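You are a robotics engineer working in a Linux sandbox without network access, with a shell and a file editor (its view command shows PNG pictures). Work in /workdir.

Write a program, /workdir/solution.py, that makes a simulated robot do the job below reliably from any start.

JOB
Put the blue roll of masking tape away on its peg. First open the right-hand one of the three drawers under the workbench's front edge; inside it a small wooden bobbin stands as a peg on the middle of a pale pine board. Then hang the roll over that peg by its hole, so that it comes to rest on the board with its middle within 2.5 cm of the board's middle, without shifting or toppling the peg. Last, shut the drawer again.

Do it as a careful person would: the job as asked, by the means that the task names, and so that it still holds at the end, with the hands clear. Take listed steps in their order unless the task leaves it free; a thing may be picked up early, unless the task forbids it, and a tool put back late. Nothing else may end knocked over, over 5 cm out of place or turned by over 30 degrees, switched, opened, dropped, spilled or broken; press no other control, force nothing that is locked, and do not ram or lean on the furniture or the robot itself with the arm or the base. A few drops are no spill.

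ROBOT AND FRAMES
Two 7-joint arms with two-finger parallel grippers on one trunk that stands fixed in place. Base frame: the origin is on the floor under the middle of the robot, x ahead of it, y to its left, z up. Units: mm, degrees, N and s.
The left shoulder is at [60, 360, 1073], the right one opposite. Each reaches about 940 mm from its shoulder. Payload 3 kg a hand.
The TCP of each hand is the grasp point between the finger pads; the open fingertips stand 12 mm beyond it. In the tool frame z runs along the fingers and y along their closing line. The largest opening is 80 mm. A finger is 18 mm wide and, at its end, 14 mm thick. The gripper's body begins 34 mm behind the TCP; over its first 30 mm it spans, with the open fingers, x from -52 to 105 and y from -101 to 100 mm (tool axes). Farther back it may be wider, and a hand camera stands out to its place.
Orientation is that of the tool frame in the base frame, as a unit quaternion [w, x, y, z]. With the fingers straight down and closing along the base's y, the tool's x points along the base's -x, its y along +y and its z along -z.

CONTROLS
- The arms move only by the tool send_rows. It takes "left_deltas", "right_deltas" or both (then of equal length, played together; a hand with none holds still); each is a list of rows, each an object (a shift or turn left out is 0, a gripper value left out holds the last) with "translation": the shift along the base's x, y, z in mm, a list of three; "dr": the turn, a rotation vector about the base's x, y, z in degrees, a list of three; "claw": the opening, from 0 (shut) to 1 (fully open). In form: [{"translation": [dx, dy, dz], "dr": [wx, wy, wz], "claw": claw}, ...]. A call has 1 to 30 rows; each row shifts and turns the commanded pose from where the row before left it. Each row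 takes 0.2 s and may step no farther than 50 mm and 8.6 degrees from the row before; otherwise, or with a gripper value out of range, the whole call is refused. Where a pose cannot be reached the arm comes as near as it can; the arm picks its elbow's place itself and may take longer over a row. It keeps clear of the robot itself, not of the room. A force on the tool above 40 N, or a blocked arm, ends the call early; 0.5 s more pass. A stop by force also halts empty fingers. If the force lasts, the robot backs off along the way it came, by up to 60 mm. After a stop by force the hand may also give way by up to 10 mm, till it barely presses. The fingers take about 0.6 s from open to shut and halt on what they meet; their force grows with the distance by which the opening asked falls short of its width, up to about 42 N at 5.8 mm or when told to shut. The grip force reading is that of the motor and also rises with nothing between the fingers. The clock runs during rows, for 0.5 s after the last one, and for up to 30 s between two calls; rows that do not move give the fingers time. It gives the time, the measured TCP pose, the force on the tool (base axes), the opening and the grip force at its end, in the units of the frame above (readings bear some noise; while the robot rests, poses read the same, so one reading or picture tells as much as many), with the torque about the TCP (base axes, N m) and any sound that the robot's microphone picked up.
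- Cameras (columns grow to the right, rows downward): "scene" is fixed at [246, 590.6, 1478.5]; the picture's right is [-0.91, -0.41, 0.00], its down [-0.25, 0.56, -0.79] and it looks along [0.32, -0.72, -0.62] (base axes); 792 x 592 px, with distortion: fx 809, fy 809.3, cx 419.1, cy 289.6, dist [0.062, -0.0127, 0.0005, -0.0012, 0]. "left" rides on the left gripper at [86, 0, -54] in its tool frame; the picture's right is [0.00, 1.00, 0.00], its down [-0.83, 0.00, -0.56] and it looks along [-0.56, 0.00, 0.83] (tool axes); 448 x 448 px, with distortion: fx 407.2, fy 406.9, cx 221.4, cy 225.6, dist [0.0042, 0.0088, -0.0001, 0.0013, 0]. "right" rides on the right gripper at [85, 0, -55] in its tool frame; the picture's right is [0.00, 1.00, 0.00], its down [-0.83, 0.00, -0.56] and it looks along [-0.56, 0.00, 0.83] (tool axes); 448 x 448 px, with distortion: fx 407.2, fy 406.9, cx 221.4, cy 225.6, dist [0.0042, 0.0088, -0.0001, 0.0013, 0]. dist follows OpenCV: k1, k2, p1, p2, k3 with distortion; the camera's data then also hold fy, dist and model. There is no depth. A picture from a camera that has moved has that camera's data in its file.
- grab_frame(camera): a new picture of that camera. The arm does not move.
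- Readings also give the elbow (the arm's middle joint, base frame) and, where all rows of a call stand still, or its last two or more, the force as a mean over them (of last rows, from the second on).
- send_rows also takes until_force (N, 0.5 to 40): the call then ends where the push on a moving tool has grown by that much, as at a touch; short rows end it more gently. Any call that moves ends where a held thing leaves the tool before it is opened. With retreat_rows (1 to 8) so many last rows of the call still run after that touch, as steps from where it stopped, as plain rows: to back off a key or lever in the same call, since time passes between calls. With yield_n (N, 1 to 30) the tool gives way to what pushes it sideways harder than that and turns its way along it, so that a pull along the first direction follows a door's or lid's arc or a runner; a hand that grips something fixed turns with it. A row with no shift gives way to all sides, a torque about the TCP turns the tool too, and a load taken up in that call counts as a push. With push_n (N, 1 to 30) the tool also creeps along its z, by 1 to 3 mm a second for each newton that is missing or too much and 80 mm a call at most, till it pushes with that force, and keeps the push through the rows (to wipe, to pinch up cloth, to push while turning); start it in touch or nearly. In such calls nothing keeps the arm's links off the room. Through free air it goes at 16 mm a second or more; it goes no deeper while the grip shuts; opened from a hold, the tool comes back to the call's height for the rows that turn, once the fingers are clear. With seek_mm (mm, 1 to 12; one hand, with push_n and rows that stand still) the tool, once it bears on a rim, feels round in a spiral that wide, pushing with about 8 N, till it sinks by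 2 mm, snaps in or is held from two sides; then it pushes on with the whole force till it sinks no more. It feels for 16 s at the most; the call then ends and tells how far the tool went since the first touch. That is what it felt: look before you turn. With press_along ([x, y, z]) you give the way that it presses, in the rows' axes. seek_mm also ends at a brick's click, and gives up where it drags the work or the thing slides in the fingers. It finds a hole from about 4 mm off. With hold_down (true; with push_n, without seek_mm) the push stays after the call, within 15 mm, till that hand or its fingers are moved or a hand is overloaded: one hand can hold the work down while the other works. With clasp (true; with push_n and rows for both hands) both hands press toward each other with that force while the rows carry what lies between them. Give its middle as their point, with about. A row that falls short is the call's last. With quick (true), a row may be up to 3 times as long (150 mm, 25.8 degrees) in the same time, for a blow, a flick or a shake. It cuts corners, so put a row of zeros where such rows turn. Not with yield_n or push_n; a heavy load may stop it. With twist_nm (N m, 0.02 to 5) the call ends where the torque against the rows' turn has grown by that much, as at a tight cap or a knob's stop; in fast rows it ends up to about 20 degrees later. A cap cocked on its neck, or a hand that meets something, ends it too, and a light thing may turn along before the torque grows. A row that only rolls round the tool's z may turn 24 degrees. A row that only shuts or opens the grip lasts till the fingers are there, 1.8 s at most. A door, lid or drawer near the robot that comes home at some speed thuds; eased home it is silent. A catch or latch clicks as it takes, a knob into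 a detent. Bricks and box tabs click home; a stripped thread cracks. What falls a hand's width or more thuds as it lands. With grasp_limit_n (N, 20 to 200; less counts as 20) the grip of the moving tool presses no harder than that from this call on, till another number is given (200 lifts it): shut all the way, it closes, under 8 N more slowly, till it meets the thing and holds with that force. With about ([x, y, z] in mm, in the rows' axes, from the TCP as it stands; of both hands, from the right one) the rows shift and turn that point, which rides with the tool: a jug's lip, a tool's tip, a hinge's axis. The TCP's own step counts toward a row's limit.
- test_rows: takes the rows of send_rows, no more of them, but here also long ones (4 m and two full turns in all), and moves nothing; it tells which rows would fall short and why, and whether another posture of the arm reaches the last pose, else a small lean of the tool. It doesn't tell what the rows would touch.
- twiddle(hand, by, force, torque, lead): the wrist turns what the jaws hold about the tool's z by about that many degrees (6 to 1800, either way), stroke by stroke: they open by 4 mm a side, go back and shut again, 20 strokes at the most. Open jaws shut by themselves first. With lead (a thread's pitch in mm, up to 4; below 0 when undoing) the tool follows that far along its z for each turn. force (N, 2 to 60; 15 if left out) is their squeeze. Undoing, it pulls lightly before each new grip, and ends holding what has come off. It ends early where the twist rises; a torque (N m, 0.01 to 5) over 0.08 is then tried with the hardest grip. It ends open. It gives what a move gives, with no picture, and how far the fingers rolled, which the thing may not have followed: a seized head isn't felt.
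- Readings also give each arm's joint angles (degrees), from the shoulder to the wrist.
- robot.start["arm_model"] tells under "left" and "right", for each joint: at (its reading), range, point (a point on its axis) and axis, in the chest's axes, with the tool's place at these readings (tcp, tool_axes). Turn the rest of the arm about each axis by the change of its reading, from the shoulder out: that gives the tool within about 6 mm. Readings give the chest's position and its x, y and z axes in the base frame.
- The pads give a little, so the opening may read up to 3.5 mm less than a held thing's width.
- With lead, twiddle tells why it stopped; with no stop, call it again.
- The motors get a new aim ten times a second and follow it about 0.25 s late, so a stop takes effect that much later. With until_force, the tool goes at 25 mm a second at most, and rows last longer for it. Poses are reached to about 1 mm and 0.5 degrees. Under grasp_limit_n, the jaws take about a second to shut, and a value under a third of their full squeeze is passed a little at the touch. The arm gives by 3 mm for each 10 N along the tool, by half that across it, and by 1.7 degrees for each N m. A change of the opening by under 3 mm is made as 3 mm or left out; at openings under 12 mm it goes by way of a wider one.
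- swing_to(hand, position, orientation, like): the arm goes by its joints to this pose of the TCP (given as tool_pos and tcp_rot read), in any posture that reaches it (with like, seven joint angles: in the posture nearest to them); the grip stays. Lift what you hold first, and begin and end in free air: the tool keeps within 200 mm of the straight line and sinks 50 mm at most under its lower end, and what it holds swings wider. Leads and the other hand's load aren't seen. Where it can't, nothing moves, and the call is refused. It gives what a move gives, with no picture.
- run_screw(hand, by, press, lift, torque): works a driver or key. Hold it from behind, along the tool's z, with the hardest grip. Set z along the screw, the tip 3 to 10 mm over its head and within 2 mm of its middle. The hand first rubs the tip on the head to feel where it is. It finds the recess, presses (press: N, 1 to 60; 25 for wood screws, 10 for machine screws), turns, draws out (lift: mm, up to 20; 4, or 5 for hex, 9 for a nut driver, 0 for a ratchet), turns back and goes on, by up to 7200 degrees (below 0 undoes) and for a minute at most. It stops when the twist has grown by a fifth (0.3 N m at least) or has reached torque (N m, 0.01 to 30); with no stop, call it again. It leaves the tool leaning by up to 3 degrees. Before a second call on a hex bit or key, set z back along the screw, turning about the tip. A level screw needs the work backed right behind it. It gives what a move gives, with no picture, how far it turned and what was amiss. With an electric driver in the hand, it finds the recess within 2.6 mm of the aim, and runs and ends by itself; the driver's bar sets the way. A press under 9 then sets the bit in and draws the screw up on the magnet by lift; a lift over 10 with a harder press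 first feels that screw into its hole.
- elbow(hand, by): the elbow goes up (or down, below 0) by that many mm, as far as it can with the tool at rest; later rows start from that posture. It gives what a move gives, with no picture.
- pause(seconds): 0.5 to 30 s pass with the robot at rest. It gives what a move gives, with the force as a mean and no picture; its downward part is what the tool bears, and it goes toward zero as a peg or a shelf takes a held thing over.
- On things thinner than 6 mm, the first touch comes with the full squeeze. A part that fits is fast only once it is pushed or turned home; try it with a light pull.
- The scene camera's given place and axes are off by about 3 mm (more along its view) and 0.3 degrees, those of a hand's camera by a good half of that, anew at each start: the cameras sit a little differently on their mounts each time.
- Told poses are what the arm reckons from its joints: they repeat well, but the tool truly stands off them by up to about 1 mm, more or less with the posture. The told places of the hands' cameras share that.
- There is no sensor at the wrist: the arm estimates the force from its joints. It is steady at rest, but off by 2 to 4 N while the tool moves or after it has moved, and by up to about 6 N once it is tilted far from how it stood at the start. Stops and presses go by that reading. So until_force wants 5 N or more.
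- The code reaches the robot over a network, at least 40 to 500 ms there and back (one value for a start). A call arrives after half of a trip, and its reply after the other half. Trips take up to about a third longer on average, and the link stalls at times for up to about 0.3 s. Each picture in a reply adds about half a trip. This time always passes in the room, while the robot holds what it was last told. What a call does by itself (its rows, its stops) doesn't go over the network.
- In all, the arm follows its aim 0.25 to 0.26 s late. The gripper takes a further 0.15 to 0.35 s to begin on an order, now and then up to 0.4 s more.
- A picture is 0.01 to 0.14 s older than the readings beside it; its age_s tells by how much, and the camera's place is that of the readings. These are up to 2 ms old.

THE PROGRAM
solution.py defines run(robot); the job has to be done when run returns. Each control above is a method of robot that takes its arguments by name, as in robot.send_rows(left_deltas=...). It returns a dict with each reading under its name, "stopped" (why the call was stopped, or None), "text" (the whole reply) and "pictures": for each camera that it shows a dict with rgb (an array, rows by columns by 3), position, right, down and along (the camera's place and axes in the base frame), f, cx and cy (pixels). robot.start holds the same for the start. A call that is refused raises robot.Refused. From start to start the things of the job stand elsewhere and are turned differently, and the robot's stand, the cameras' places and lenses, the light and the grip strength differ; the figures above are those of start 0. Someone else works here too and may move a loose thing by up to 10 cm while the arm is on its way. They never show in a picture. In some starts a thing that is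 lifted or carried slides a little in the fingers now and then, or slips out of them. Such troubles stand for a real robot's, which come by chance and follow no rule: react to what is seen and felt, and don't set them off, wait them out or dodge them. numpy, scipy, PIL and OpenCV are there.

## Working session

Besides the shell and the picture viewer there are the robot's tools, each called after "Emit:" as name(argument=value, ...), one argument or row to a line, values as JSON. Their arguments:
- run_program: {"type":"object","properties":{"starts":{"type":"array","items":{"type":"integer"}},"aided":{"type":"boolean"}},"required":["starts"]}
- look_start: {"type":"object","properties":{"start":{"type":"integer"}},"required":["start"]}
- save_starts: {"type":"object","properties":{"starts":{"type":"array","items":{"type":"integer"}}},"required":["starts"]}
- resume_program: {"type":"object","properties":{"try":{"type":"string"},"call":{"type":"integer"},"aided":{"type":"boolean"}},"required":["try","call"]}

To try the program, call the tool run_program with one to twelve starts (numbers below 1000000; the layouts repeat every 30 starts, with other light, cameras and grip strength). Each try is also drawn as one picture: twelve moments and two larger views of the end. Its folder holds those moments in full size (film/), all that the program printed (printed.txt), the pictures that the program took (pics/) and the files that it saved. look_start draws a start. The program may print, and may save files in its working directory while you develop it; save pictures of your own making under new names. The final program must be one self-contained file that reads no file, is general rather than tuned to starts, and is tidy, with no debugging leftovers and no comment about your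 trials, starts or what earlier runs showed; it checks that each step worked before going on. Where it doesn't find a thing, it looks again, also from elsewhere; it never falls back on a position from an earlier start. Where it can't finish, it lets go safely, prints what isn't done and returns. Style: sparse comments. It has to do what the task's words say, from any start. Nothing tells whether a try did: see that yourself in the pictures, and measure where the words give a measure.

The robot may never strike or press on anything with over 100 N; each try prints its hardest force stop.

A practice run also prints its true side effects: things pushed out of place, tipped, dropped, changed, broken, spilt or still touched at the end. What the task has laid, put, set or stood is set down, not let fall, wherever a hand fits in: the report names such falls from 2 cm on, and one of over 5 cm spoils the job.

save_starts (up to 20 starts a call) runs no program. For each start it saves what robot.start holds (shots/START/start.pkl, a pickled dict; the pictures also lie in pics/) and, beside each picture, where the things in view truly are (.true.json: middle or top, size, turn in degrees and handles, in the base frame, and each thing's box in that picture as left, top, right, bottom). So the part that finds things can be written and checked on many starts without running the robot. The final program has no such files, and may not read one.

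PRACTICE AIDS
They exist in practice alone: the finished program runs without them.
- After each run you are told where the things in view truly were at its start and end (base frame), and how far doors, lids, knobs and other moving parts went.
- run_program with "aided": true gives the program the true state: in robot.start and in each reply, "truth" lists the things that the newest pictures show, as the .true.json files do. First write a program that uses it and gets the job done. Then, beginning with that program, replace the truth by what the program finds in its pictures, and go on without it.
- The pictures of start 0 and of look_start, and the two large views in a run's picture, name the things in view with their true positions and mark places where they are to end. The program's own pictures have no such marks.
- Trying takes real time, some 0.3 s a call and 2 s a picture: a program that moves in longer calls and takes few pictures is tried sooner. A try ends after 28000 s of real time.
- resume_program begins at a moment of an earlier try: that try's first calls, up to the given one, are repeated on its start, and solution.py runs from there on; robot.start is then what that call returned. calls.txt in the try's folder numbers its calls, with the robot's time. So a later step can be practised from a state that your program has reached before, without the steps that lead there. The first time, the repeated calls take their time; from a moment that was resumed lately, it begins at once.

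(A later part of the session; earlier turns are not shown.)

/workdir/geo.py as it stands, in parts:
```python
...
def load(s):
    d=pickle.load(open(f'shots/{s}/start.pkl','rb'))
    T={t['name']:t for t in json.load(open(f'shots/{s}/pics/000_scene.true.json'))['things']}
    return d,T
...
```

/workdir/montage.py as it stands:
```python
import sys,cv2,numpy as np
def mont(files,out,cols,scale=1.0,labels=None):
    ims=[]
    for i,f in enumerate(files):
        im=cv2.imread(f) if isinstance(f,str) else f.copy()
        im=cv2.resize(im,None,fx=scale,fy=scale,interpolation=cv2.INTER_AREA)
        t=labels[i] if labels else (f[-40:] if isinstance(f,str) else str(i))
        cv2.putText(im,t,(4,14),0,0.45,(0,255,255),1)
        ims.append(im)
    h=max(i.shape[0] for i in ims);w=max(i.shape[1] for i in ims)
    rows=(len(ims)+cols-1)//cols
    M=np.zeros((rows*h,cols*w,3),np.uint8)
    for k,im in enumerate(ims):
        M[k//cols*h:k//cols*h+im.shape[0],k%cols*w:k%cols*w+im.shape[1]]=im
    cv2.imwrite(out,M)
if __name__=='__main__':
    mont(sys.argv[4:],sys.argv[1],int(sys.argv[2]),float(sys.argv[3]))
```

Emit:
run_program(
  starts=[0,7,16,24],
  aided=true,
)

```text
start 0: the program ran to its end; ended at 152 s after 91 calls; force stops 0; side effects: none; picture: runs/004_start0/film.png
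truly, at the start (base frame, mm): right bench drawer middle [752.0, -130.0, 711.0], slid to 0.0 (shut 0.0, open 359.0); masking tape middle [723.0, -2.0, 871.0], turned -172.0 degrees; walnut peg middle [843.0, 191.0, 909.0], slid to 0.0 (shut 0.0, open 22.0); brass screw middle [895.0, 71.0, 914.0], turned to 0.0 degrees (shut 0.0, open 2160.0); screw thread middle [895.0, 71.0, 906.0], slid to 0.0 (shut 0.0, open 12.0); oak frame rail middle [840.0, 246.0, 879.0], turned -87.0 degrees; second brass screw middle [899.0, 7.0, 914.0], turned to 0.0 degrees (shut 0.0, open 2160.0); brass hinge leaf middle [901.0, 39.0, 903.0], turned -87.0 degrees; second screw thread middle [899.0, 7.0, 906.0], slid to 0.0 (shut 0.0, open 12.0); hinge board middle [897.0, 39.0, 879.0], turned -87.0 degrees; oak stile middle [893.0, 194.0, 879.0], turned -87.0 degrees
truly, at the end (base frame, mm): right bench drawer middle [752.0, -130.0, 711.0], slid to 0.0 (shut 0.0, open 359.0); pine shelf blank middle [818.0, -236.0, 687.0], turned 3.0 degrees
truly, parts that move: right bench drawer slides from 0 (shut) to 359 (open) mm: 0 at the start, 0 to 337.2 on the way, 0 at the end; walnut peg slides from 0 (shut) to 22 (open) mm: 0 at the start, 0 to 0 on the way, 0 at the end; brass screw turns from 0 (shut) to 2160 (open) degrees: 0 at the start, 0 to 0 on the way, 0 at the end; screw thread slides from 0 (shut) to 12 (open) mm: 0 at the start, 0 to 0 on the way, 0 at the end; second brass screw turns from 0 (shut) to 2160 (open) degrees: 0 at the start, 0 to 0 on the way, 0 at the end; second screw thread slides from 0 (shut) to 12 (open) mm: 0 at the start, 0 to 0 on the way, 0 at the end; middle bench drawer slides from 0 (shut) to 359 (open) mm: 0 at the start, 0 to 0 on the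 way, 0 at the end
one
112.3 left send_rows [ 246.5 -161.   774.3] F [-0.3 -0.3  1.5] w 21.8 q [ 76.  32.  -5. 125.   6.  24. -21.] None
114.1 left send_rows [ 292.  -158.4  774.3] F [-9.3 -1.5  1.8] w 21.8 q [ 71.  33.  -5. 122.   6.  26. -25.] None
115.9 left send_rows [ 345.3 -155.1  774.3] F [-10.1  -0.4   1.7] w 21.8 q [ 66.  35.  -5. 117.   6.  28. -30.] None
117.5 left send_rows [ 394.2 -152.2  774.4] F [-8.9  1.2  2.2] w 21.8 q [ 63.  38.  -6. 112.   7.  30. -35.] None
119.2 left send_rows [ 394.2 -152.2  774.4] F [-1.2 -0.2 -0.2] w 59.9 q [ 63.  38.  -6. 112.   7.  30. -34.] None
121.4 left send_rows [ 398.4 -151.8 1048.7] F [ 0.7 -0.5 -1. ] w 59.9 q [ 62.  12.  -6. 106.   1.  62. -30.] None
choose right [  97.  -27.  -27.  156.  -66.   93. -153.] (-35, 1) slack 16 gap 8
125.1 left swing_to [ 380.1  520.4 1199.3] F [ 0.8  0.  -0.2] w 59.9 q [-26. -37.  -1. 134.  -0.  82. -26.] None
129.3 right swing_to [ 326.5 -138.5 1049.1] F [ 2.3 -0.4 -0.2] w 79.9 q [  93.  -26.  -23.  156.  -65.   91. -154.] None
130.5 right send_rows [ 326.7 -138.5 1049. ] F [ 2.4 -0.3 -0.3] w 40.0 q [  93.  -26.  -23.  156.  -65.   91. -154.] None
133.1 right send_rows [ 326.2 -139.1  735. ] F [ 3.2 -1.  -0.7] w 40.0 q [  91.   37.  -24.  145.  -68.   50. -117.] None
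135.1 right send_rows [ 347.7 -154.6  721.3] F [0.7 0.4 0.7] w 40.0 q [  89.   41.  -26.  144.  -73.   46. -115.] None
136.7 right send_rows [ 349.  -154.7  722.5] F [4.4 0.9 4.9] w 10.0 q [  89.   40.  -26.  144.  -73.   47. -115.] None
138.7 right send_rows [ 405.6 -151.5  722.5] F [-7.6 -2.6  4.1] w 10.0 q [  85.   43.  -30.  139.  -76.   44. -118.] None
140.7 right send_rows [ 468.7 -147.7  722.6] F [-8.2  0.8 -0.6] w 10.0 q [  79.   47.  -32.  132.  -79.   41. -122.] None
142.7 right send_rows [ 529.7 -143.9  721.3] F [-8.5  0.  -0.1] w 10.0 q [  83.   61.  -35.  121.  -81.   52. -102.] None
145.5 right send_rows [ 539.  -143.4  721.4] F [ 0.7  0.7 -2.6] w 10.0 q [  82.   62.  -35.  120.  -81.   52. -103.] stopped in row 11 (right hand): the force on the tool changed by as much as was asked; the commanded pose now lies on the row's line, as far along as the tool got
146.7 right send_rows [ 539.2 -143.3  722.3] F [ 0.8 -0.1 -2.5] w 40.0 q [  82.   61.  -35.  120.  -81.   52. -103.] None
148.7 right send_rows [ 468.  -147.3  721.3] F [ 3.3  0.3 -2.2] w 40.0 q [  79.   47.  -31.  132.  -80.   41. -121.] None
151.4 right send_rows [ 467.8 -148.  1049.1] F [ 0.2  0.7 -2. ] w 40.0 q [  89.  -16.  -40.  146.  -79.   76. -161.] None

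start 7: the program crashed; ended at 29 s after 17 calls; force stops 0; side effects: none; picture: runs/004_start7/film.png
truly, at the start (base frame, mm): right bench drawer middle [737.0, -134.0, 713.0], slid to 0.0 (shut 0.0, open 359.0); masking tape middle [626.0, -257.0, 873.0], turned -150.0 degrees; pencilled beech rail middle [663.0, -461.0, 873.0], turned -48.0 degrees; cherry panel middle [801.0, -315.0, 870.0], turned -133.0 degrees
truly, at the end (base frame, mm): right bench drawer middle [606.0, 2.0, 713.0], slid to 188.3 (shut 0.0, open 359.0); masking tape middle [626.0, -257.0, 873.0], turned -150.0 degrees; pine shelf blank middle [549.0, -97.0, 689.0], turned -46.0 degrees; beech bobbin middle [549.0, -97.0, 720.0], turned -136.0 degrees; cork block middle [604.0, 62.0, 694.0], turned -137.0 degrees; cork block middle [691.0, 146.0, 694.0], turned -138.0 degrees; cork block middle [652.0, 14.0, 694.0], turned -139.0 degrees; cork block middle [738.0, 97.0, 694.0], turned -138.0 degrees
truly, parts that move: right bench drawer slides from 0 (shut) to 359 (open) mm: 0 at the start, 0 to 188.3 on the way, 188.3 at the end
1.8 left send_rows [ 399.6  210.1 1179.8] F [ 0.  -0.7 -1.1] w 79.9 q [ 16. -35.   6. 136.   4.  79.   5.] None
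3.7 right send_rows [ 399.7 -209.7 1179.9] F [ 2.1 -1.3 -0.1] w 79.9 q [ 15. -35.   7. 136.   4.  79.   5.] None
choose right [ 36.  27.  25.  94. -64.  89.  35.] (0, -1) slack 27 gap 18
7.2 left swing_to [ 379.9  519.9 1199.7] F [ 2.  -1.3 -1.6] w 79.9 q [-25. -36.  -1. 134.  -0.  82. -26.] None
9.8 right swing_to [ 539.9   70.1 1050.4] F [-2.9 -2.1  2.3] w 79.9 q [ 37.  27.  24.  94. -63.  89.  35.] None
11.1 right send_rows [ 539.6   70.9 1050.5] F [-2.5 -2.4  2.3] w 40.0 q [ 37.  27.  24.  94. -63.  89.  35.] None
13.8 right send_rows [539.6  69.7 722.6] F [0.2 1.3 3.3] w 40.0 q [ 42.  61.  16.  85. -74.  76.  55.] None
17.5 right send_rows [587.5  19.7 723. ] F [-1.1  0.1  3.4] w 40.0 q [ 51.  72.   4.  76. -82.  92.  58.] None
19.2 right send_rows [587.4  19.9 723.1] F [0.  0.6 3.1] w 10.0 q [ 51.  71.   4.  76. -82.  92.  58.] None
21.3 right send_rows [552.6  56.  724.9] F [ 12.9 -15.3   6.1] w 10.0 q [ 42.  61.  15.  85. -75.  79.  56.] None
23.6 right send_rows [498.8 111.7 725.3] F [ 11.5 -14.3   3.7] w 9.7 q [ 46.  63.  18.  81. -71.  81.  56.] None
25.7 right send_rows [454.6 157.3 725.2] F [ 13.  -16.8   5.6] w 9.7 q [ 52.  66.  19.  74. -69.  86.  56.] None
27.5 right send_rows [454.6 157.2 725.2] F [ 2.7 -2.5  2.8] w 39.7 q [ 52.  66.  19.  74. -68.  86.  56.] None
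28.7 right send_rows [429.5 182.9 740.4] F [1.9 1.1 3.6] w 39.7 q [ 55.  66.  20.  72. -67.  88.  56.] None
Traceback (most recent call last):
  File "solution.py", line 464, in run
    job.run()
    ~~~~~~~^^
  File "solution.py", line 406, in run
    self.by_handle(HALF_OPEN)
    ~~~~~~~~~~~~~~^^^^^^^^^^^
  File "solution.py", line 380, in by_handle
    arm.move(*way[-2:0:-1], step=15)
    ~~~~~~~~^^^^^^^^^^^^^^^^^^^^^^^^
  File "solution.py", line 225, in move
    raise Trouble(f"the {self.name} arm did not get through ({stopped})")
<run_path>.Trouble: the right arm did not get through (fell short)

start 16: the program crashed; ended at 101 s after 56 calls; force stops 0; side effects: masking tape tipped; masking tape is still touched; picture: runs/004_start16/film.png
truly, at the start (base frame, mm): right bench drawer middle [900.0, 139.0, 719.0], slid to 0.0 (shut 0.0, open 359.0); masking tape middle [889.0, 5.0, 880.0], turned 73.0 degrees
truly, at the end (base frame, mm): right bench drawer middle [567.0, 101.0, 719.0], slid to 335.1 (shut 0.0, open 359.0); masking tape middle [677.0, 11.0, 799.0], turned 93.0 degrees; pine shelf blank middle [677.0, 2.0, 696.0], turned 7.0 degrees; beech bobbin middle [678.0, 2.0, 726.0], turned -84.0 degrees; cork block middle [652.0, 152.0, 701.0], turned -87.0 degrees; cork block middle [585.0, 143.0, 701.0], turned -85.0 degrees; cork block middle [571.0, 263.0, 701.0], turned -85.0 degrees; cherry panel middle [1083.0, 79.0, 876.0], turned -80.0 degrees; second screw thread middle [1040.0, 284.0, 915.0], slid to 0.0 (shut 0.0, open 12.0)
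truly, parts that move: right bench drawer slides from 0 (shut) to 359 (open) mm: 0 at the start, 0 to 335.1 on the way, 335.1 at the end; walnut peg slides from 0 (shut) to 22 (open) mm: 0 at the start, 0 to 0 on the way, 0 at the end; second screw thread slides from 0 (shut) to 12 (open) mm: 0 at the start, 0 to 0 on the way, 0 at the end; second brass screw turns from 0 (shut) to 2160 (open) degrees: 0 at the start, 0 to 0 on the way, 0 at the end
 5.   6. 124.  -1.  52.  36.] None
69.3 left swing_to [ 379.6  520.2 1199.4] F [-0.9 -1.3 -0.6] w 80.0 q [-26. -37.  -1. 134.  -1.  82. -26.] None
72.4 right swing_to [463.3  88.  999.2] F [-0.2 -1.3 -0.7] w 60.2 q [ 46.  13.   2. 112.  -1.  55.  42.] None
73.8 right send_rows [463.4  87.8 998.9] F [ 0.1 -1.5 -0.9] w 80.0 q [ 46.  13.   2. 112.  -1.  54.  42.] None
PEG [ 312.8 -108.9  -21. ] {'name': 'pine shelf blank', 'centre': [677.0, 3.0, 696.0], 'size': [190.0, 130.0, 25.0], 'yaw': 7.0, 'tilt': 0, 'foot_top_z': [683.0, 708.0]} 6.725517097325259
choose left [ 37.  43. -18.  70.  -8.  40.  38.] (34, 0, 0, <<run_path>.Pose object at 0x7fd1e9ec03b0>, <<run_path>.Pose object at 0x7fd1e9ec05f0>, <<run_path>.Pose object at 0x7fd1e9ec0470>) slack 23 gap 7
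79.8 right swing_to [ 379.7 -520.5 1200.1] F [ 0.   0.3 -0.7] w 80.0 q [-25. -36.  -1. 134.  -0.  82. -26.] None
83.2 left swing_to [ 833.6   45.5 1056.7] F [-1.3 -0.9  0.5] w 80.0 q [ 36.  43. -18.  70.  -9.  40.  38.] None
84.7 left send_rows [ 833.6   45.6 1057.1] F [-1.3 -0.8  0. ] w 56.0 q [ 36.  43. -18.  70.  -9.  40.  38.] None
86.1 left send_rows [833.7  46.3 964.4] F [-1.9 -2.3  1. ] w 56.0 q [ 36.  48. -18.  75. -10.  30.  41.] None
87.9 left send_rows [863.7  49.1 917.7] F [ 0.  -0.7 -1.1] w 56.0 q [ 33.  59. -17.  62.  -8.  32.  41.] None
90.6 left send_rows [883.3  51.4 890.3] F [-1.6 -1.1  1. ] w 56.0 q [ 30.  67. -16.  51.  -7.  34.  40.] None
92.4 left send_rows [883.2  51.7 889.6] F [-1.7 -1.2  1.7] w 18.2 q [ 30.  67. -16.  51.  -7.  34.  39.] None
94.3 left send_rows [883.1  51.  914.7] F [-0.3 -2.2 -0.7] w 18.2 q [ 30.  64. -16.  53.  -7.  35.  39.] None
97.7 left send_rows [671.3  58.3 914.4] F [-0.8 -1.6 -1.9] w 18.2 q [ 60.  32. -35. 116. -21.  10.  60.] None
101.0 left send_rows [672.2  55.7 793.6] F [-4.7  1.8 30.4] w 19.5 q [ 57.  49. -32. 112. -17.  -4.  64.] None
Traceback (most recent call last):
  File "solution.py", line 464, in run
    job.run()
    ~~~~~~~^^
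  File "solution.py", line 440, in run
    arm.move(place.shifted(Z * 48), step=20)
    ~~~~~~~~^^^^^^^^^^^^^^^^^^^^^^^^^^^^^^^^
  File "solution.py", line 225, in move
    raise Trouble(f"the {self.name} arm did not get through ({stopped})")
<run_path>.Trouble: the left arm did not get through (fell short)

start 24: the program crashed; ended at 31 s after 17 calls; force stops 0; side effects: none; picture: runs/004_start24/film.png
truly, at the start (base frame, mm): right bench drawer middle [759.0, 220.0, 713.0], slid to 0.0 (shut 0.0, open 359.0); masking tape middle [631.0, 278.0, 873.0], turned -89.0 degrees; oak frame rail middle [601.0, 572.0, 881.0], turned -49.0 degrees; brass screw middle [751.0, 466.0, 916.0], turned to 0.0 degrees (shut 0.0, open 2160.0); screw thread middle [751.0, 466.0, 909.0], slid to 0.0 (shut 0.0, open 12.0); second brass screw middle [793.0, 418.0, 916.0], turned to 0.0 degrees (shut 0.0, open 2160.0); brass hinge leaf middle [775.0, 444.0, 905.0], turned -49.0 degrees; second screw thread middle [793.0, 418.0, 909.0], slid to 0.0 (shut 0.0, open 12.0); hinge board middle [772.0, 442.0, 881.0], turned -49.0 degrees
truly, at the end (base frame, mm): right bench drawer middle [616.0, 98.0, 713.0], slid to 187.3 (shut 0.0, open 359.0); cork block middle [595.0, 132.0, 694.0], turned -51.0 degrees; cork block middle [516.0, 224.0, 694.0], turned -51.0 degrees
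truly, parts that move: right bench drawer slides from 0 (shut) to 359 (open) mm: 0 at the start, 0 to 187.3 on the way, 187.3 at the end; brass screw turns from 0 (shut) to 2160 (open) degrees: 0 at the start, 0 to 0 on the way, 0 at the end; screw thread slides from 0 (shut) to 12 (open) mm: 0 at the start, 0 to 0 on the way, 0 at the end; second brass screw turns from 0 (shut) to 2160 (open) degrees: 0 at the start, 0 to 0 on the way, 0 at the end; second screw thread slides from 0 (shut) to 12 (open) mm: 0 at the start, 0 to 0 on the way, 0 at the end
1.8 left send_rows [ 399.3  210.4 1180.1] F [0.1 1.5 0.2] w 79.9 q [ 11. -35.  10. 135.   6.  79.   3.] None
4.6 right send_rows [ 400.7 -210.5 1178.9] F [0.7 0.5 0.4] w 79.9 q [ 17. -34.   6. 136.   3.  79.   6.] None
choose left [ 49.   9.  -1. 118. -62.  69.  32.] (0, 1) slack 37 gap 18
8.6 right swing_to [ 379.8 -520.6 1199.5] F [-0.2  0.6  0.6] w 79.9 q [-26. -37.  -1. 134.  -0.  82. -26.] None
11.2 left swing_to [ 542.6   33.9 1050.5] F [-2.5  3.2  1.2] w 79.9 q [ 48.   9.   1. 118. -62.  70.  32.] None
12.7 left send_rows [ 542.8   34.4 1050.6] F [-2.7  3.2  0.9] w 40.0 q [ 48.   9.   1. 118. -62.  70.  32.] None
15.5 left send_rows [542.4  34.  722.6] F [-2.9  1.3  2.4] w 40.0 q [ 48.  48.  -2. 108. -76.  57.  62.] None
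19.6 left send_rows [596.4  79.6 723.5] F [-2.5  3.8  1.4] w 40.0 q [ 56.  62. -11.  98. -83.  76.  68.] None
21.4 left send_rows [596.4  79.8 723.1] F [-2.1  3.8  1.7] w 9.8 q [ 56.  62. -11.  98. -83.  76.  68.] None
23.6 left send_rows [554.9  44.1 725. ] F [9.1 8.9 2.7] w 9.9 q [ 49.  49.  -3. 107. -78.  59.  63.] None
25.9 left send_rows [501.4  -1.5 725.4] F [10.8  9.5  2.7] w 9.8 q [ 52.  48.   1. 108. -73.  61.  62.] None
28.1 left send_rows [452.7 -43.2 725.2] F [11.7  8.   4.7] w 9.8 q [ 56.  49.   4. 106. -68.  66.  63.] None
29.9 left send_rows [452.7 -43.2 725.3] F [-1.5  1.8  1.4] w 39.8 q [ 56.  49.   4. 106. -68.  66.  63.] None
31.1 left send_rows [425.3 -65.3 738.4] F [-2.   3.1  0.6] w 39.8 q [ 58.  48.   6. 106. -66.  68.  62.] None
Traceback (most recent call last):
  File "solution.py", line 464, in run
    job.run()
    ~~~~~~~^^
  File "solution.py", line 406, in run
    self.by_handle(HALF_OPEN)
    ~~~~~~~~~~~~~~^^^^^^^^^^^
  File "solution.py", line 380, in by_handle
    arm.move(*way[-2:0:-1], step=15)
    ~~~~~~~~^^^^^^^^^^^^^^^^^^^^^^^^
  File "solution.py", line 225, in move
    raise Trouble(f"the {self.name} arm did not get through ({stopped})")
<run_path>.Trouble: the left arm did not get through (fell short)
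```

View /workdir/runs/004_start0/film.png

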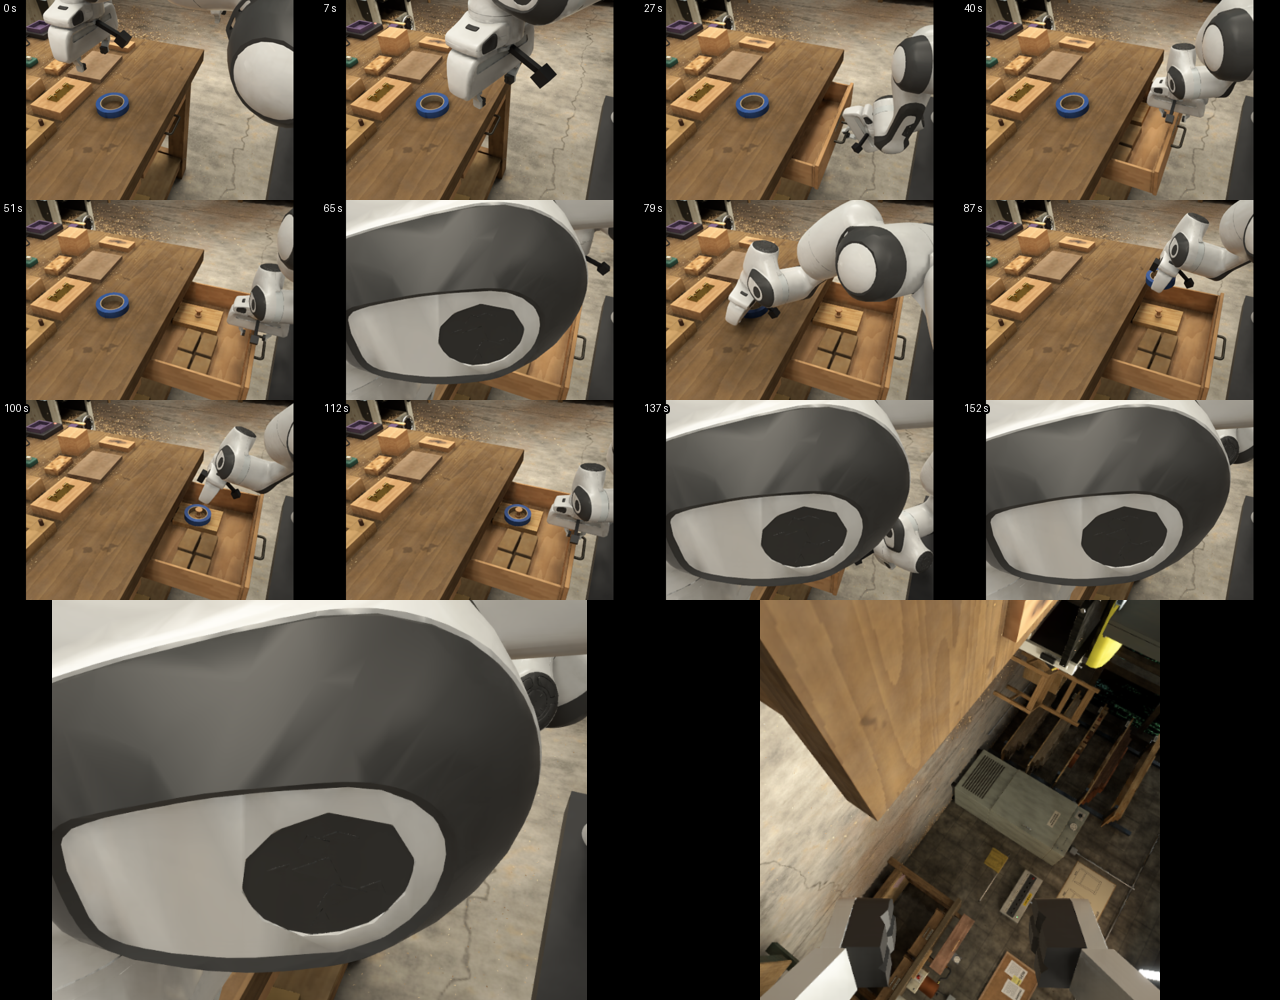

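View /workdir/runs/004_start16/film.png

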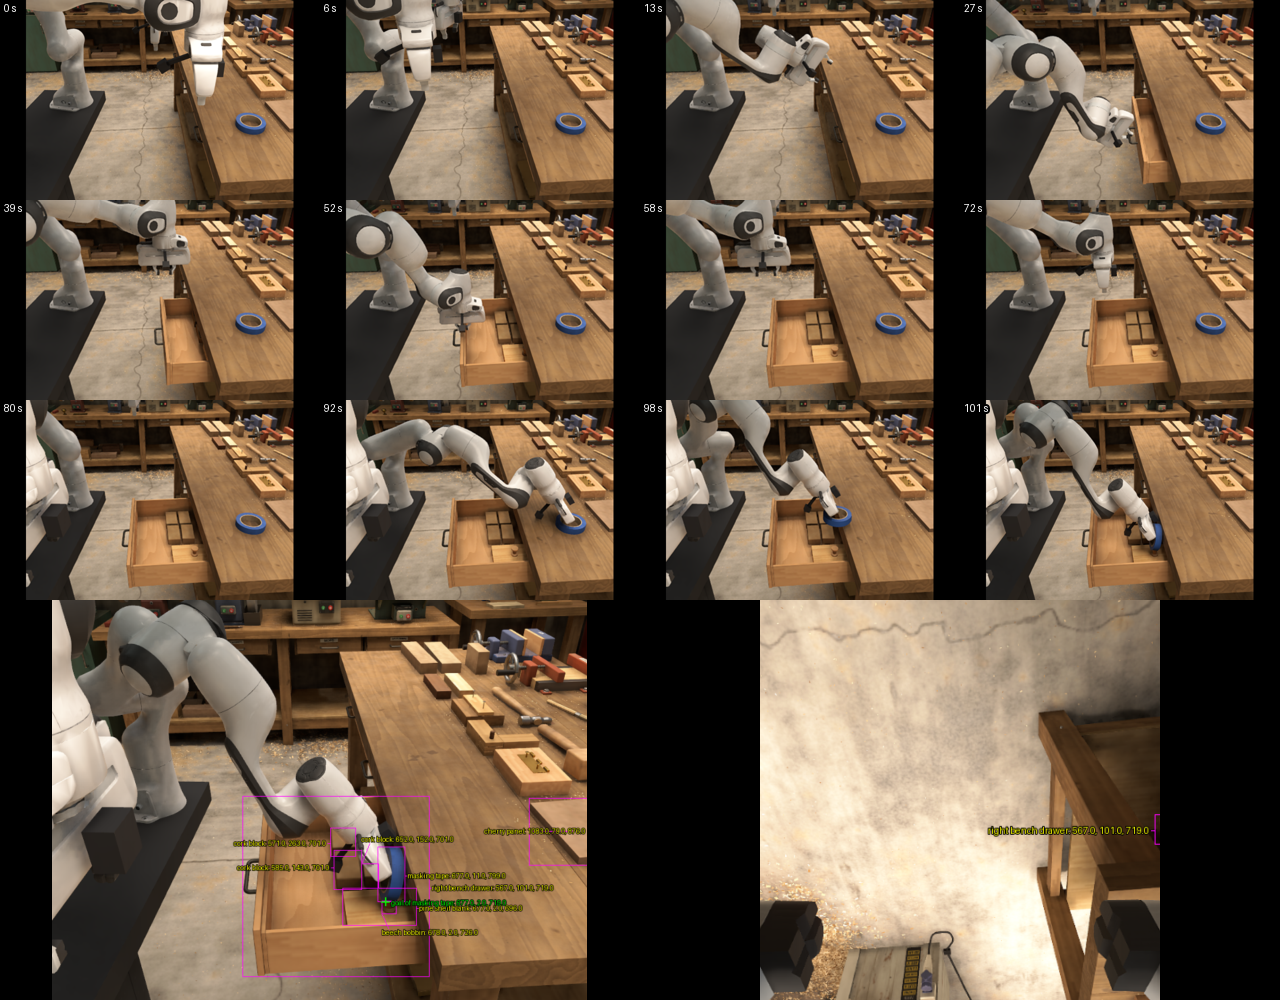

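```bash
cd /workdir; cut -c1-200 runs/004_start0/printed.txt | head -62; ls runs/004_start0; cat > showlog.py <<'E'
import pickle,sys,numpy as np
from montage import mont
ims=[];lab=[]
tags=sys.argv[1].split(',')
for r in sys.argv[4:]:
    for tag,c,p,*_ in pickle.load(open(r+'/log.pkl','rb')):
        if c!='scene' and (tags==['all'] or tag in tags): ims.append(p['rgb'][:,:,::-1]);lab.append(r[-6:]+' '+tag+' '+c)
mont(ims,'v/a.png',int(sys.argv[2]),float(sys.argv[3]),lab)
E
python3 showlog.py all 5 0.85 runs/004_start0
```

```text
3.4 left send_rows [ 401.5  209.8 1179.7] F [-0.2  0.6  0.8] w 79.9 q [ 20. -34.   3. 135.   2.  79.   7.] None
6.4 right send_rows [ 399.8 -209.7 1179.3] F [ 1.5 -2.6  0.1] w 79.9 q [  2. -36.  17. 135.  10.  80.  -1.] None
choose left [ 62.  13.  -2. 115. -73.  50.  24.] (0, 1) slack 34 gap 18
9.7 right swing_to [ 380.7 -519.  1199.6] F [0.5 0.4 0.7] w 79.9 q [-25. -36.  -1. 134.  -0.  82. -26.] None
13.0 left swing_to [ 468.5 -147.1 1049.4] F [ 1.6  1.1 -1.2] w 79.9 q [ 60.  13.  -0. 115. -74.  51.  24.] None
14.4 left send_rows [ 468.4 -147.  1049.3] F [ 1.5  1.3 -1.4] w 40.0 q [ 60.  13.  -0. 115. -74.  51.  24.] None
17.1 left send_rows [ 468.4 -147.4  721.9] F [ 0.   2.4 -1.1] w 40.0 q [ 63.  51.  -4. 102. -95.  46.  58.] None
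20.6 left send_rows [ 537.8 -141.9  719.9] F [ 1.1  0.1 -1.6] w 40.0 q [  70.   65.  -12.   91. -104.   66.   69.] None
22.3 left send_rows [ 537.7 -141.7  721.3] F [0.6 0.5 0.7] w 9.6 q [  70.   65.  -12.   91. -104.   66.   69.] None
24.5 left send_rows [ 481.1 -145.1  722.6] F [12.9 -0.8  0.7] w 9.6 q [ 63.  52.  -5. 101. -97.  48.  60.] None
26.5 left send_rows [ 411.2 -149.3  722.9] F [11.9  1.3  5.7] w 9.6 q [ 66.  49.  -1. 107. -93.  50.  61.] None
28.5 left send_rows [ 347.8 -152.9  722.8] F [11.3 -0.9  3.8] w 9.6 q [ 70.  47.   2. 111. -90.  54.  63.] None
30.2 left send_rows [ 347.7 -152.8  722.7] F [0.4 0.9 0.4] w 39.6 q [ 70.  47.   2. 111. -90.  54.  63.] None
31.2 left send_rows [ 317.1 -156.8  736.3] F [ 1.1  0.7 -1.9] w 39.6 q [ 72.  44.   4. 114. -87.  56.  62.] None
33.9 left send_rows [ 323.5 -155.2 1049. ] F [ 0.7  1.1 -3.1] w 39.6 q [ 67.   6.   9. 124. -68.  62.  30.] None
choose left [ 57.  12.   0. 106.   0.  62. -30.] (0, -90) slack 47 gap 16
36.7 left swing_to [ 394.7 -151.1 1048.6] F [-1.   0.6  0.2] w 39.6 q [ 54.  12.   3. 106.  -1.  62. -29.] None
37.7 left send_rows [ 395.  -151.3 1048.9] F [-0.8  0.3  0. ] w 59.6 q [ 54.  12.   3. 106.  -1.  62. -29.] None
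39.9 left send_rows [ 394.3 -152.4  814.5] F [ 0.5 -0.1  1.1] w 59.6 q [ 55.  33.   2. 113.  -2.  34. -28.] None
42.3 left send_rows [ 393.9 -151.3  773.6] F [1.2 0.4 0.9] w 59.6 q [ 55.  38.   2. 112.  -2.  30. -28.] None
44.2 left send_rows [ 394.2 -151.4  773.5] F [3.1 0.2 0.8] w 21.8 q [ 55.  38.   2. 112.  -2.  30. -28.] None
46.0 left send_rows [ 348.9 -154.1  773.8] F [ 9.5 -0.8 -0.5] w 21.8 q [ 58.  35.   2. 117.  -3.  27. -24.] None
47.9 left send_rows [ 296.7 -156.8  774. ] F [ 9.6  0.3 -0.6] w 21.8 q [ 62.  33.   3. 122.  -4.  25. -19.] None
49.7 left send_rows [ 246.1 -159.8  773.6] F [9.2 3.1 1.4] w 21.8 q [ 68.  31.   2. 125.  -2.  24. -15.] None
51.3 left send_rows [ 246.1 -159.8  773.6] F [1.2 0.6 1.4] w 59.9 q [ 68.  31.   2. 125.  -2.  24. -15.] None
54.3 left send_rows [ 242.4 -161.7 1047.6] F [0.8 0.9 0.7] w 59.9 q [ 65.   2.   6. 119.  -0.  59. -15.] None
56.9 left swing_to [ 389.9 -152.7  990.5] F [-0.8  0.4 -0.6] w 59.9 q [ 58.  15.  -0. 111.   0.  54.  60.] None
58.1 left send_rows [ 389.7 -152.8  990.5] F [-1.   0.1 -0.7] w 79.9 q [ 58.  15.  -0. 111.   0.  54.  60.] None
61.5 left swing_to [ 379.3  519.9 1199.8] F [0.  0.7 0. ] w 79.9 q [-25. -37.  -1. 134.  -1.  82. -26.] None
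64.9 right swing_to [ 309.6 -156.9  990.7] F [0.4 0.2 0.8] w 79.9 q [ 40. -35.  -1. 165.  -1.  51.  36.] None
65.7 right send_rows [ 309.6 -156.9  990.7] F [0.1 0.2 0.6] w 79.9 q [ 40. -35.  -1. 165.  -1.  51.  36.] None
PEG [ 275.8 -109.4  -21. ] {'name': 'pine shelf blank', 'centre': [482.0, -256.0, 687.0], 'size': [190.0, 130.0, 25.0], 'yaw': 3.0, 'tilt': 0, 'foot_top_z': [675.0, 700.0]} 3.4763127492011394
choose left [ 51.  21. -25. 102.  -5.  40.  36.] (22, 0, 0, <<run_path>.Pose object at 0x7f7b86605550>, <<run_path>.Pose object at 0x7f7b86605790>, <<run_path>.Pose object at 0x7f7b86605610>) slack 41
69.5 right swing_to [ 380.3 -520.3 1199.5] F [ 1.4  0.4 -1.1] w 79.9 q [-25. -37.  -1. 134.  -1.  82. -26.] None
73.3 left swing_to [ 686.8   43.7 1048.7] F [ 1.8  0.4 -1.1] w 79.9 q [ 51.  21. -25. 102.  -4.  40.  35.] None
74.3 left send_rows [ 686.8   43.7 1048.8] F [ 1.8  0.3 -1.3] w 55.9 q [ 51.  21. -25. 102.  -4.  40.  35.] None
75.7 left send_rows [685.9  42.3 964.1] F [ 1.4  0.3 -0.8] w 55.9 q [ 50.  27. -24. 106.  -3.  30.  37.] None
76.9 left send_rows [707.1  44.3 912.8] F [ 0.6 -0.7  0. ] w 55.9 q [ 46.  35. -21. 102.  -0.  26.  34.] None
79.1 left send_rows [720.4  44.7 880.4] F [ 0.1 -0.5  0.4] w 55.9 q [ 44.  40. -20.  99.   0.  24.  34.] None
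80.7 left send_rows [720.3  44.8 880.2] F [ 0.  -0.4  0.2] w 18.5 q [ 44.  40. -20.  99.   0.  24.  34.] None
82.2 left send_rows [720.5  45.1 906.2] F [ 1.1 -0.3 -3.6] w 18.5 q [ 44.  37. -20.  99.  -0.  27.  34.] None
86.6 left send_rows [ 479.5 -201.3  905.3] F [ 0.8 -0.2 -1.7] w 18.1 q [ 80.  36. -27. 101.  -7.  36.  68.] None
89.0 left send_rows [ 478.4 -202.1  771.4] F [ 0.2 -0.7 -1.7] w 18.1 q [ 76.  51. -23.  98.  -6.  25.  71.] None
91.4 left send_rows [ 479.1 -200.6  728.2] F [ 0.1 -0.4 -1.5] w 18.1 q [ 75.  57. -22.  95.  -5.  22.  72.] None
94.3 left send_rows [ 478.6 -200.5  722.3] F [ 0.7 -0.7 -1.4] w 18.1 q [ 75.  57. -22.  94.  -5.  22.  72.] stopped in row 12 (left hand): the force on the tool changed by as much as was asked; the co
96.0 left send_rows [ 478.8 -200.5  722.4] F [ 0.5 -0.6 -1. ] w 27.4 q [ 75.  57. -22.  94.  -5.  22.  72.] None
97.8 left send_rows [ 478.7 -200.6  767. ] F [-0.1  0.4 -1.2] w 27.4 q [ 76.  51. -23.  98.  -5.  24.  71.] None
99.8 left send_rows [ 449.1 -203.   866.2] F [ 2.7 -0.4 -1.5] w 27.4 q [ 81.  38. -26. 104.  -8.  32.  72.] None
101.8 left send_rows [ 448.6 -203.2 1049.8] F [ 1.3 -0.8  0. ] w 27.4 q [ 83.  22. -27.  99. -12.  52.  68.] None
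choose left [ 70.   2.   0. 119.   0.  59. -16.] (0, -90) slack 47 gap 16
104.8 left swing_to [ 247.  -160.6 1049.4] F [ 1.5 -1.9 -0.4] w 27.4 q [ 78.   2.  -8. 119.   0.  59. -16.] None
106.1 left send_rows [ 246.9 -160.5 1049.3] F [ 1.2 -1.7 -0.4] w 60.3 q [ 78.   2.  -8. 119.   0.  59. -16.] None
108.2 left send_rows [ 246.  -160.5  813.7] F [0.1 1.1 0.7] w 60.3 q [ 77.  26.  -6. 126.   6.  28. -21.] None
110.5 left send_rows [ 246.6 -160.9  774.6] F [-1.1 -0.1  1.5] w 60.3 q [ 76.  32.  -5. 125.   6.  24. -20.] None
112.3 left send_rows [ 246.5 -161.   774.3] F [-0.3 -0.3  1.5] w 21.8 q [ 76.  32.  -5. 125.   6.  24. -21.] None
114.1 left send_rows [ 292.  -158.4  774.3] F [-9.3 -1.5  1.8] w 21.8 q [ 71.  33.  -5. 122.   6.  26. -25.] None
115.9 left send_rows [ 345.3 -155.1  774.3] F [-10.1  -0.4   1.7] w 21.8 q [ 66.  35.  -5. 117.   6.  28. -30.] None
117.5 left send_rows [ 394.2 -152.2  774.4] F [-8.9  1.2  2.2] w 21.8 q [ 63.  38.  -6. 112.   7.  30. -35.] None
119.2 left send_rows [ 394.2 -152.2  774.4] F [-1.2 -0.2 -0.2] w 59.9 q [ 63.  38.  -6. 112.   7.  30. -34.] None
121.4 left send_rows [ 398.4 -151.8 1048.7] F [ 0.7 -0.5 -1. ] w 59.9 q [ 62.  12.  -6. 106.   1.  62. -30.] None
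choose right [  97.  -27.  -27.  156.  -66.   93. -153.] (-35, 1) slack 16 gap 8
125.1 left swing_to [ 380.1  520.4 1199.3] F [ 0.8  0.  -0.2] w 59.9 q [-26. -37.  -1. 134.  -0.  82. -26.] None
calls.txt
film
film.png
log.pkl
pics
printed.txt
solution.py
```

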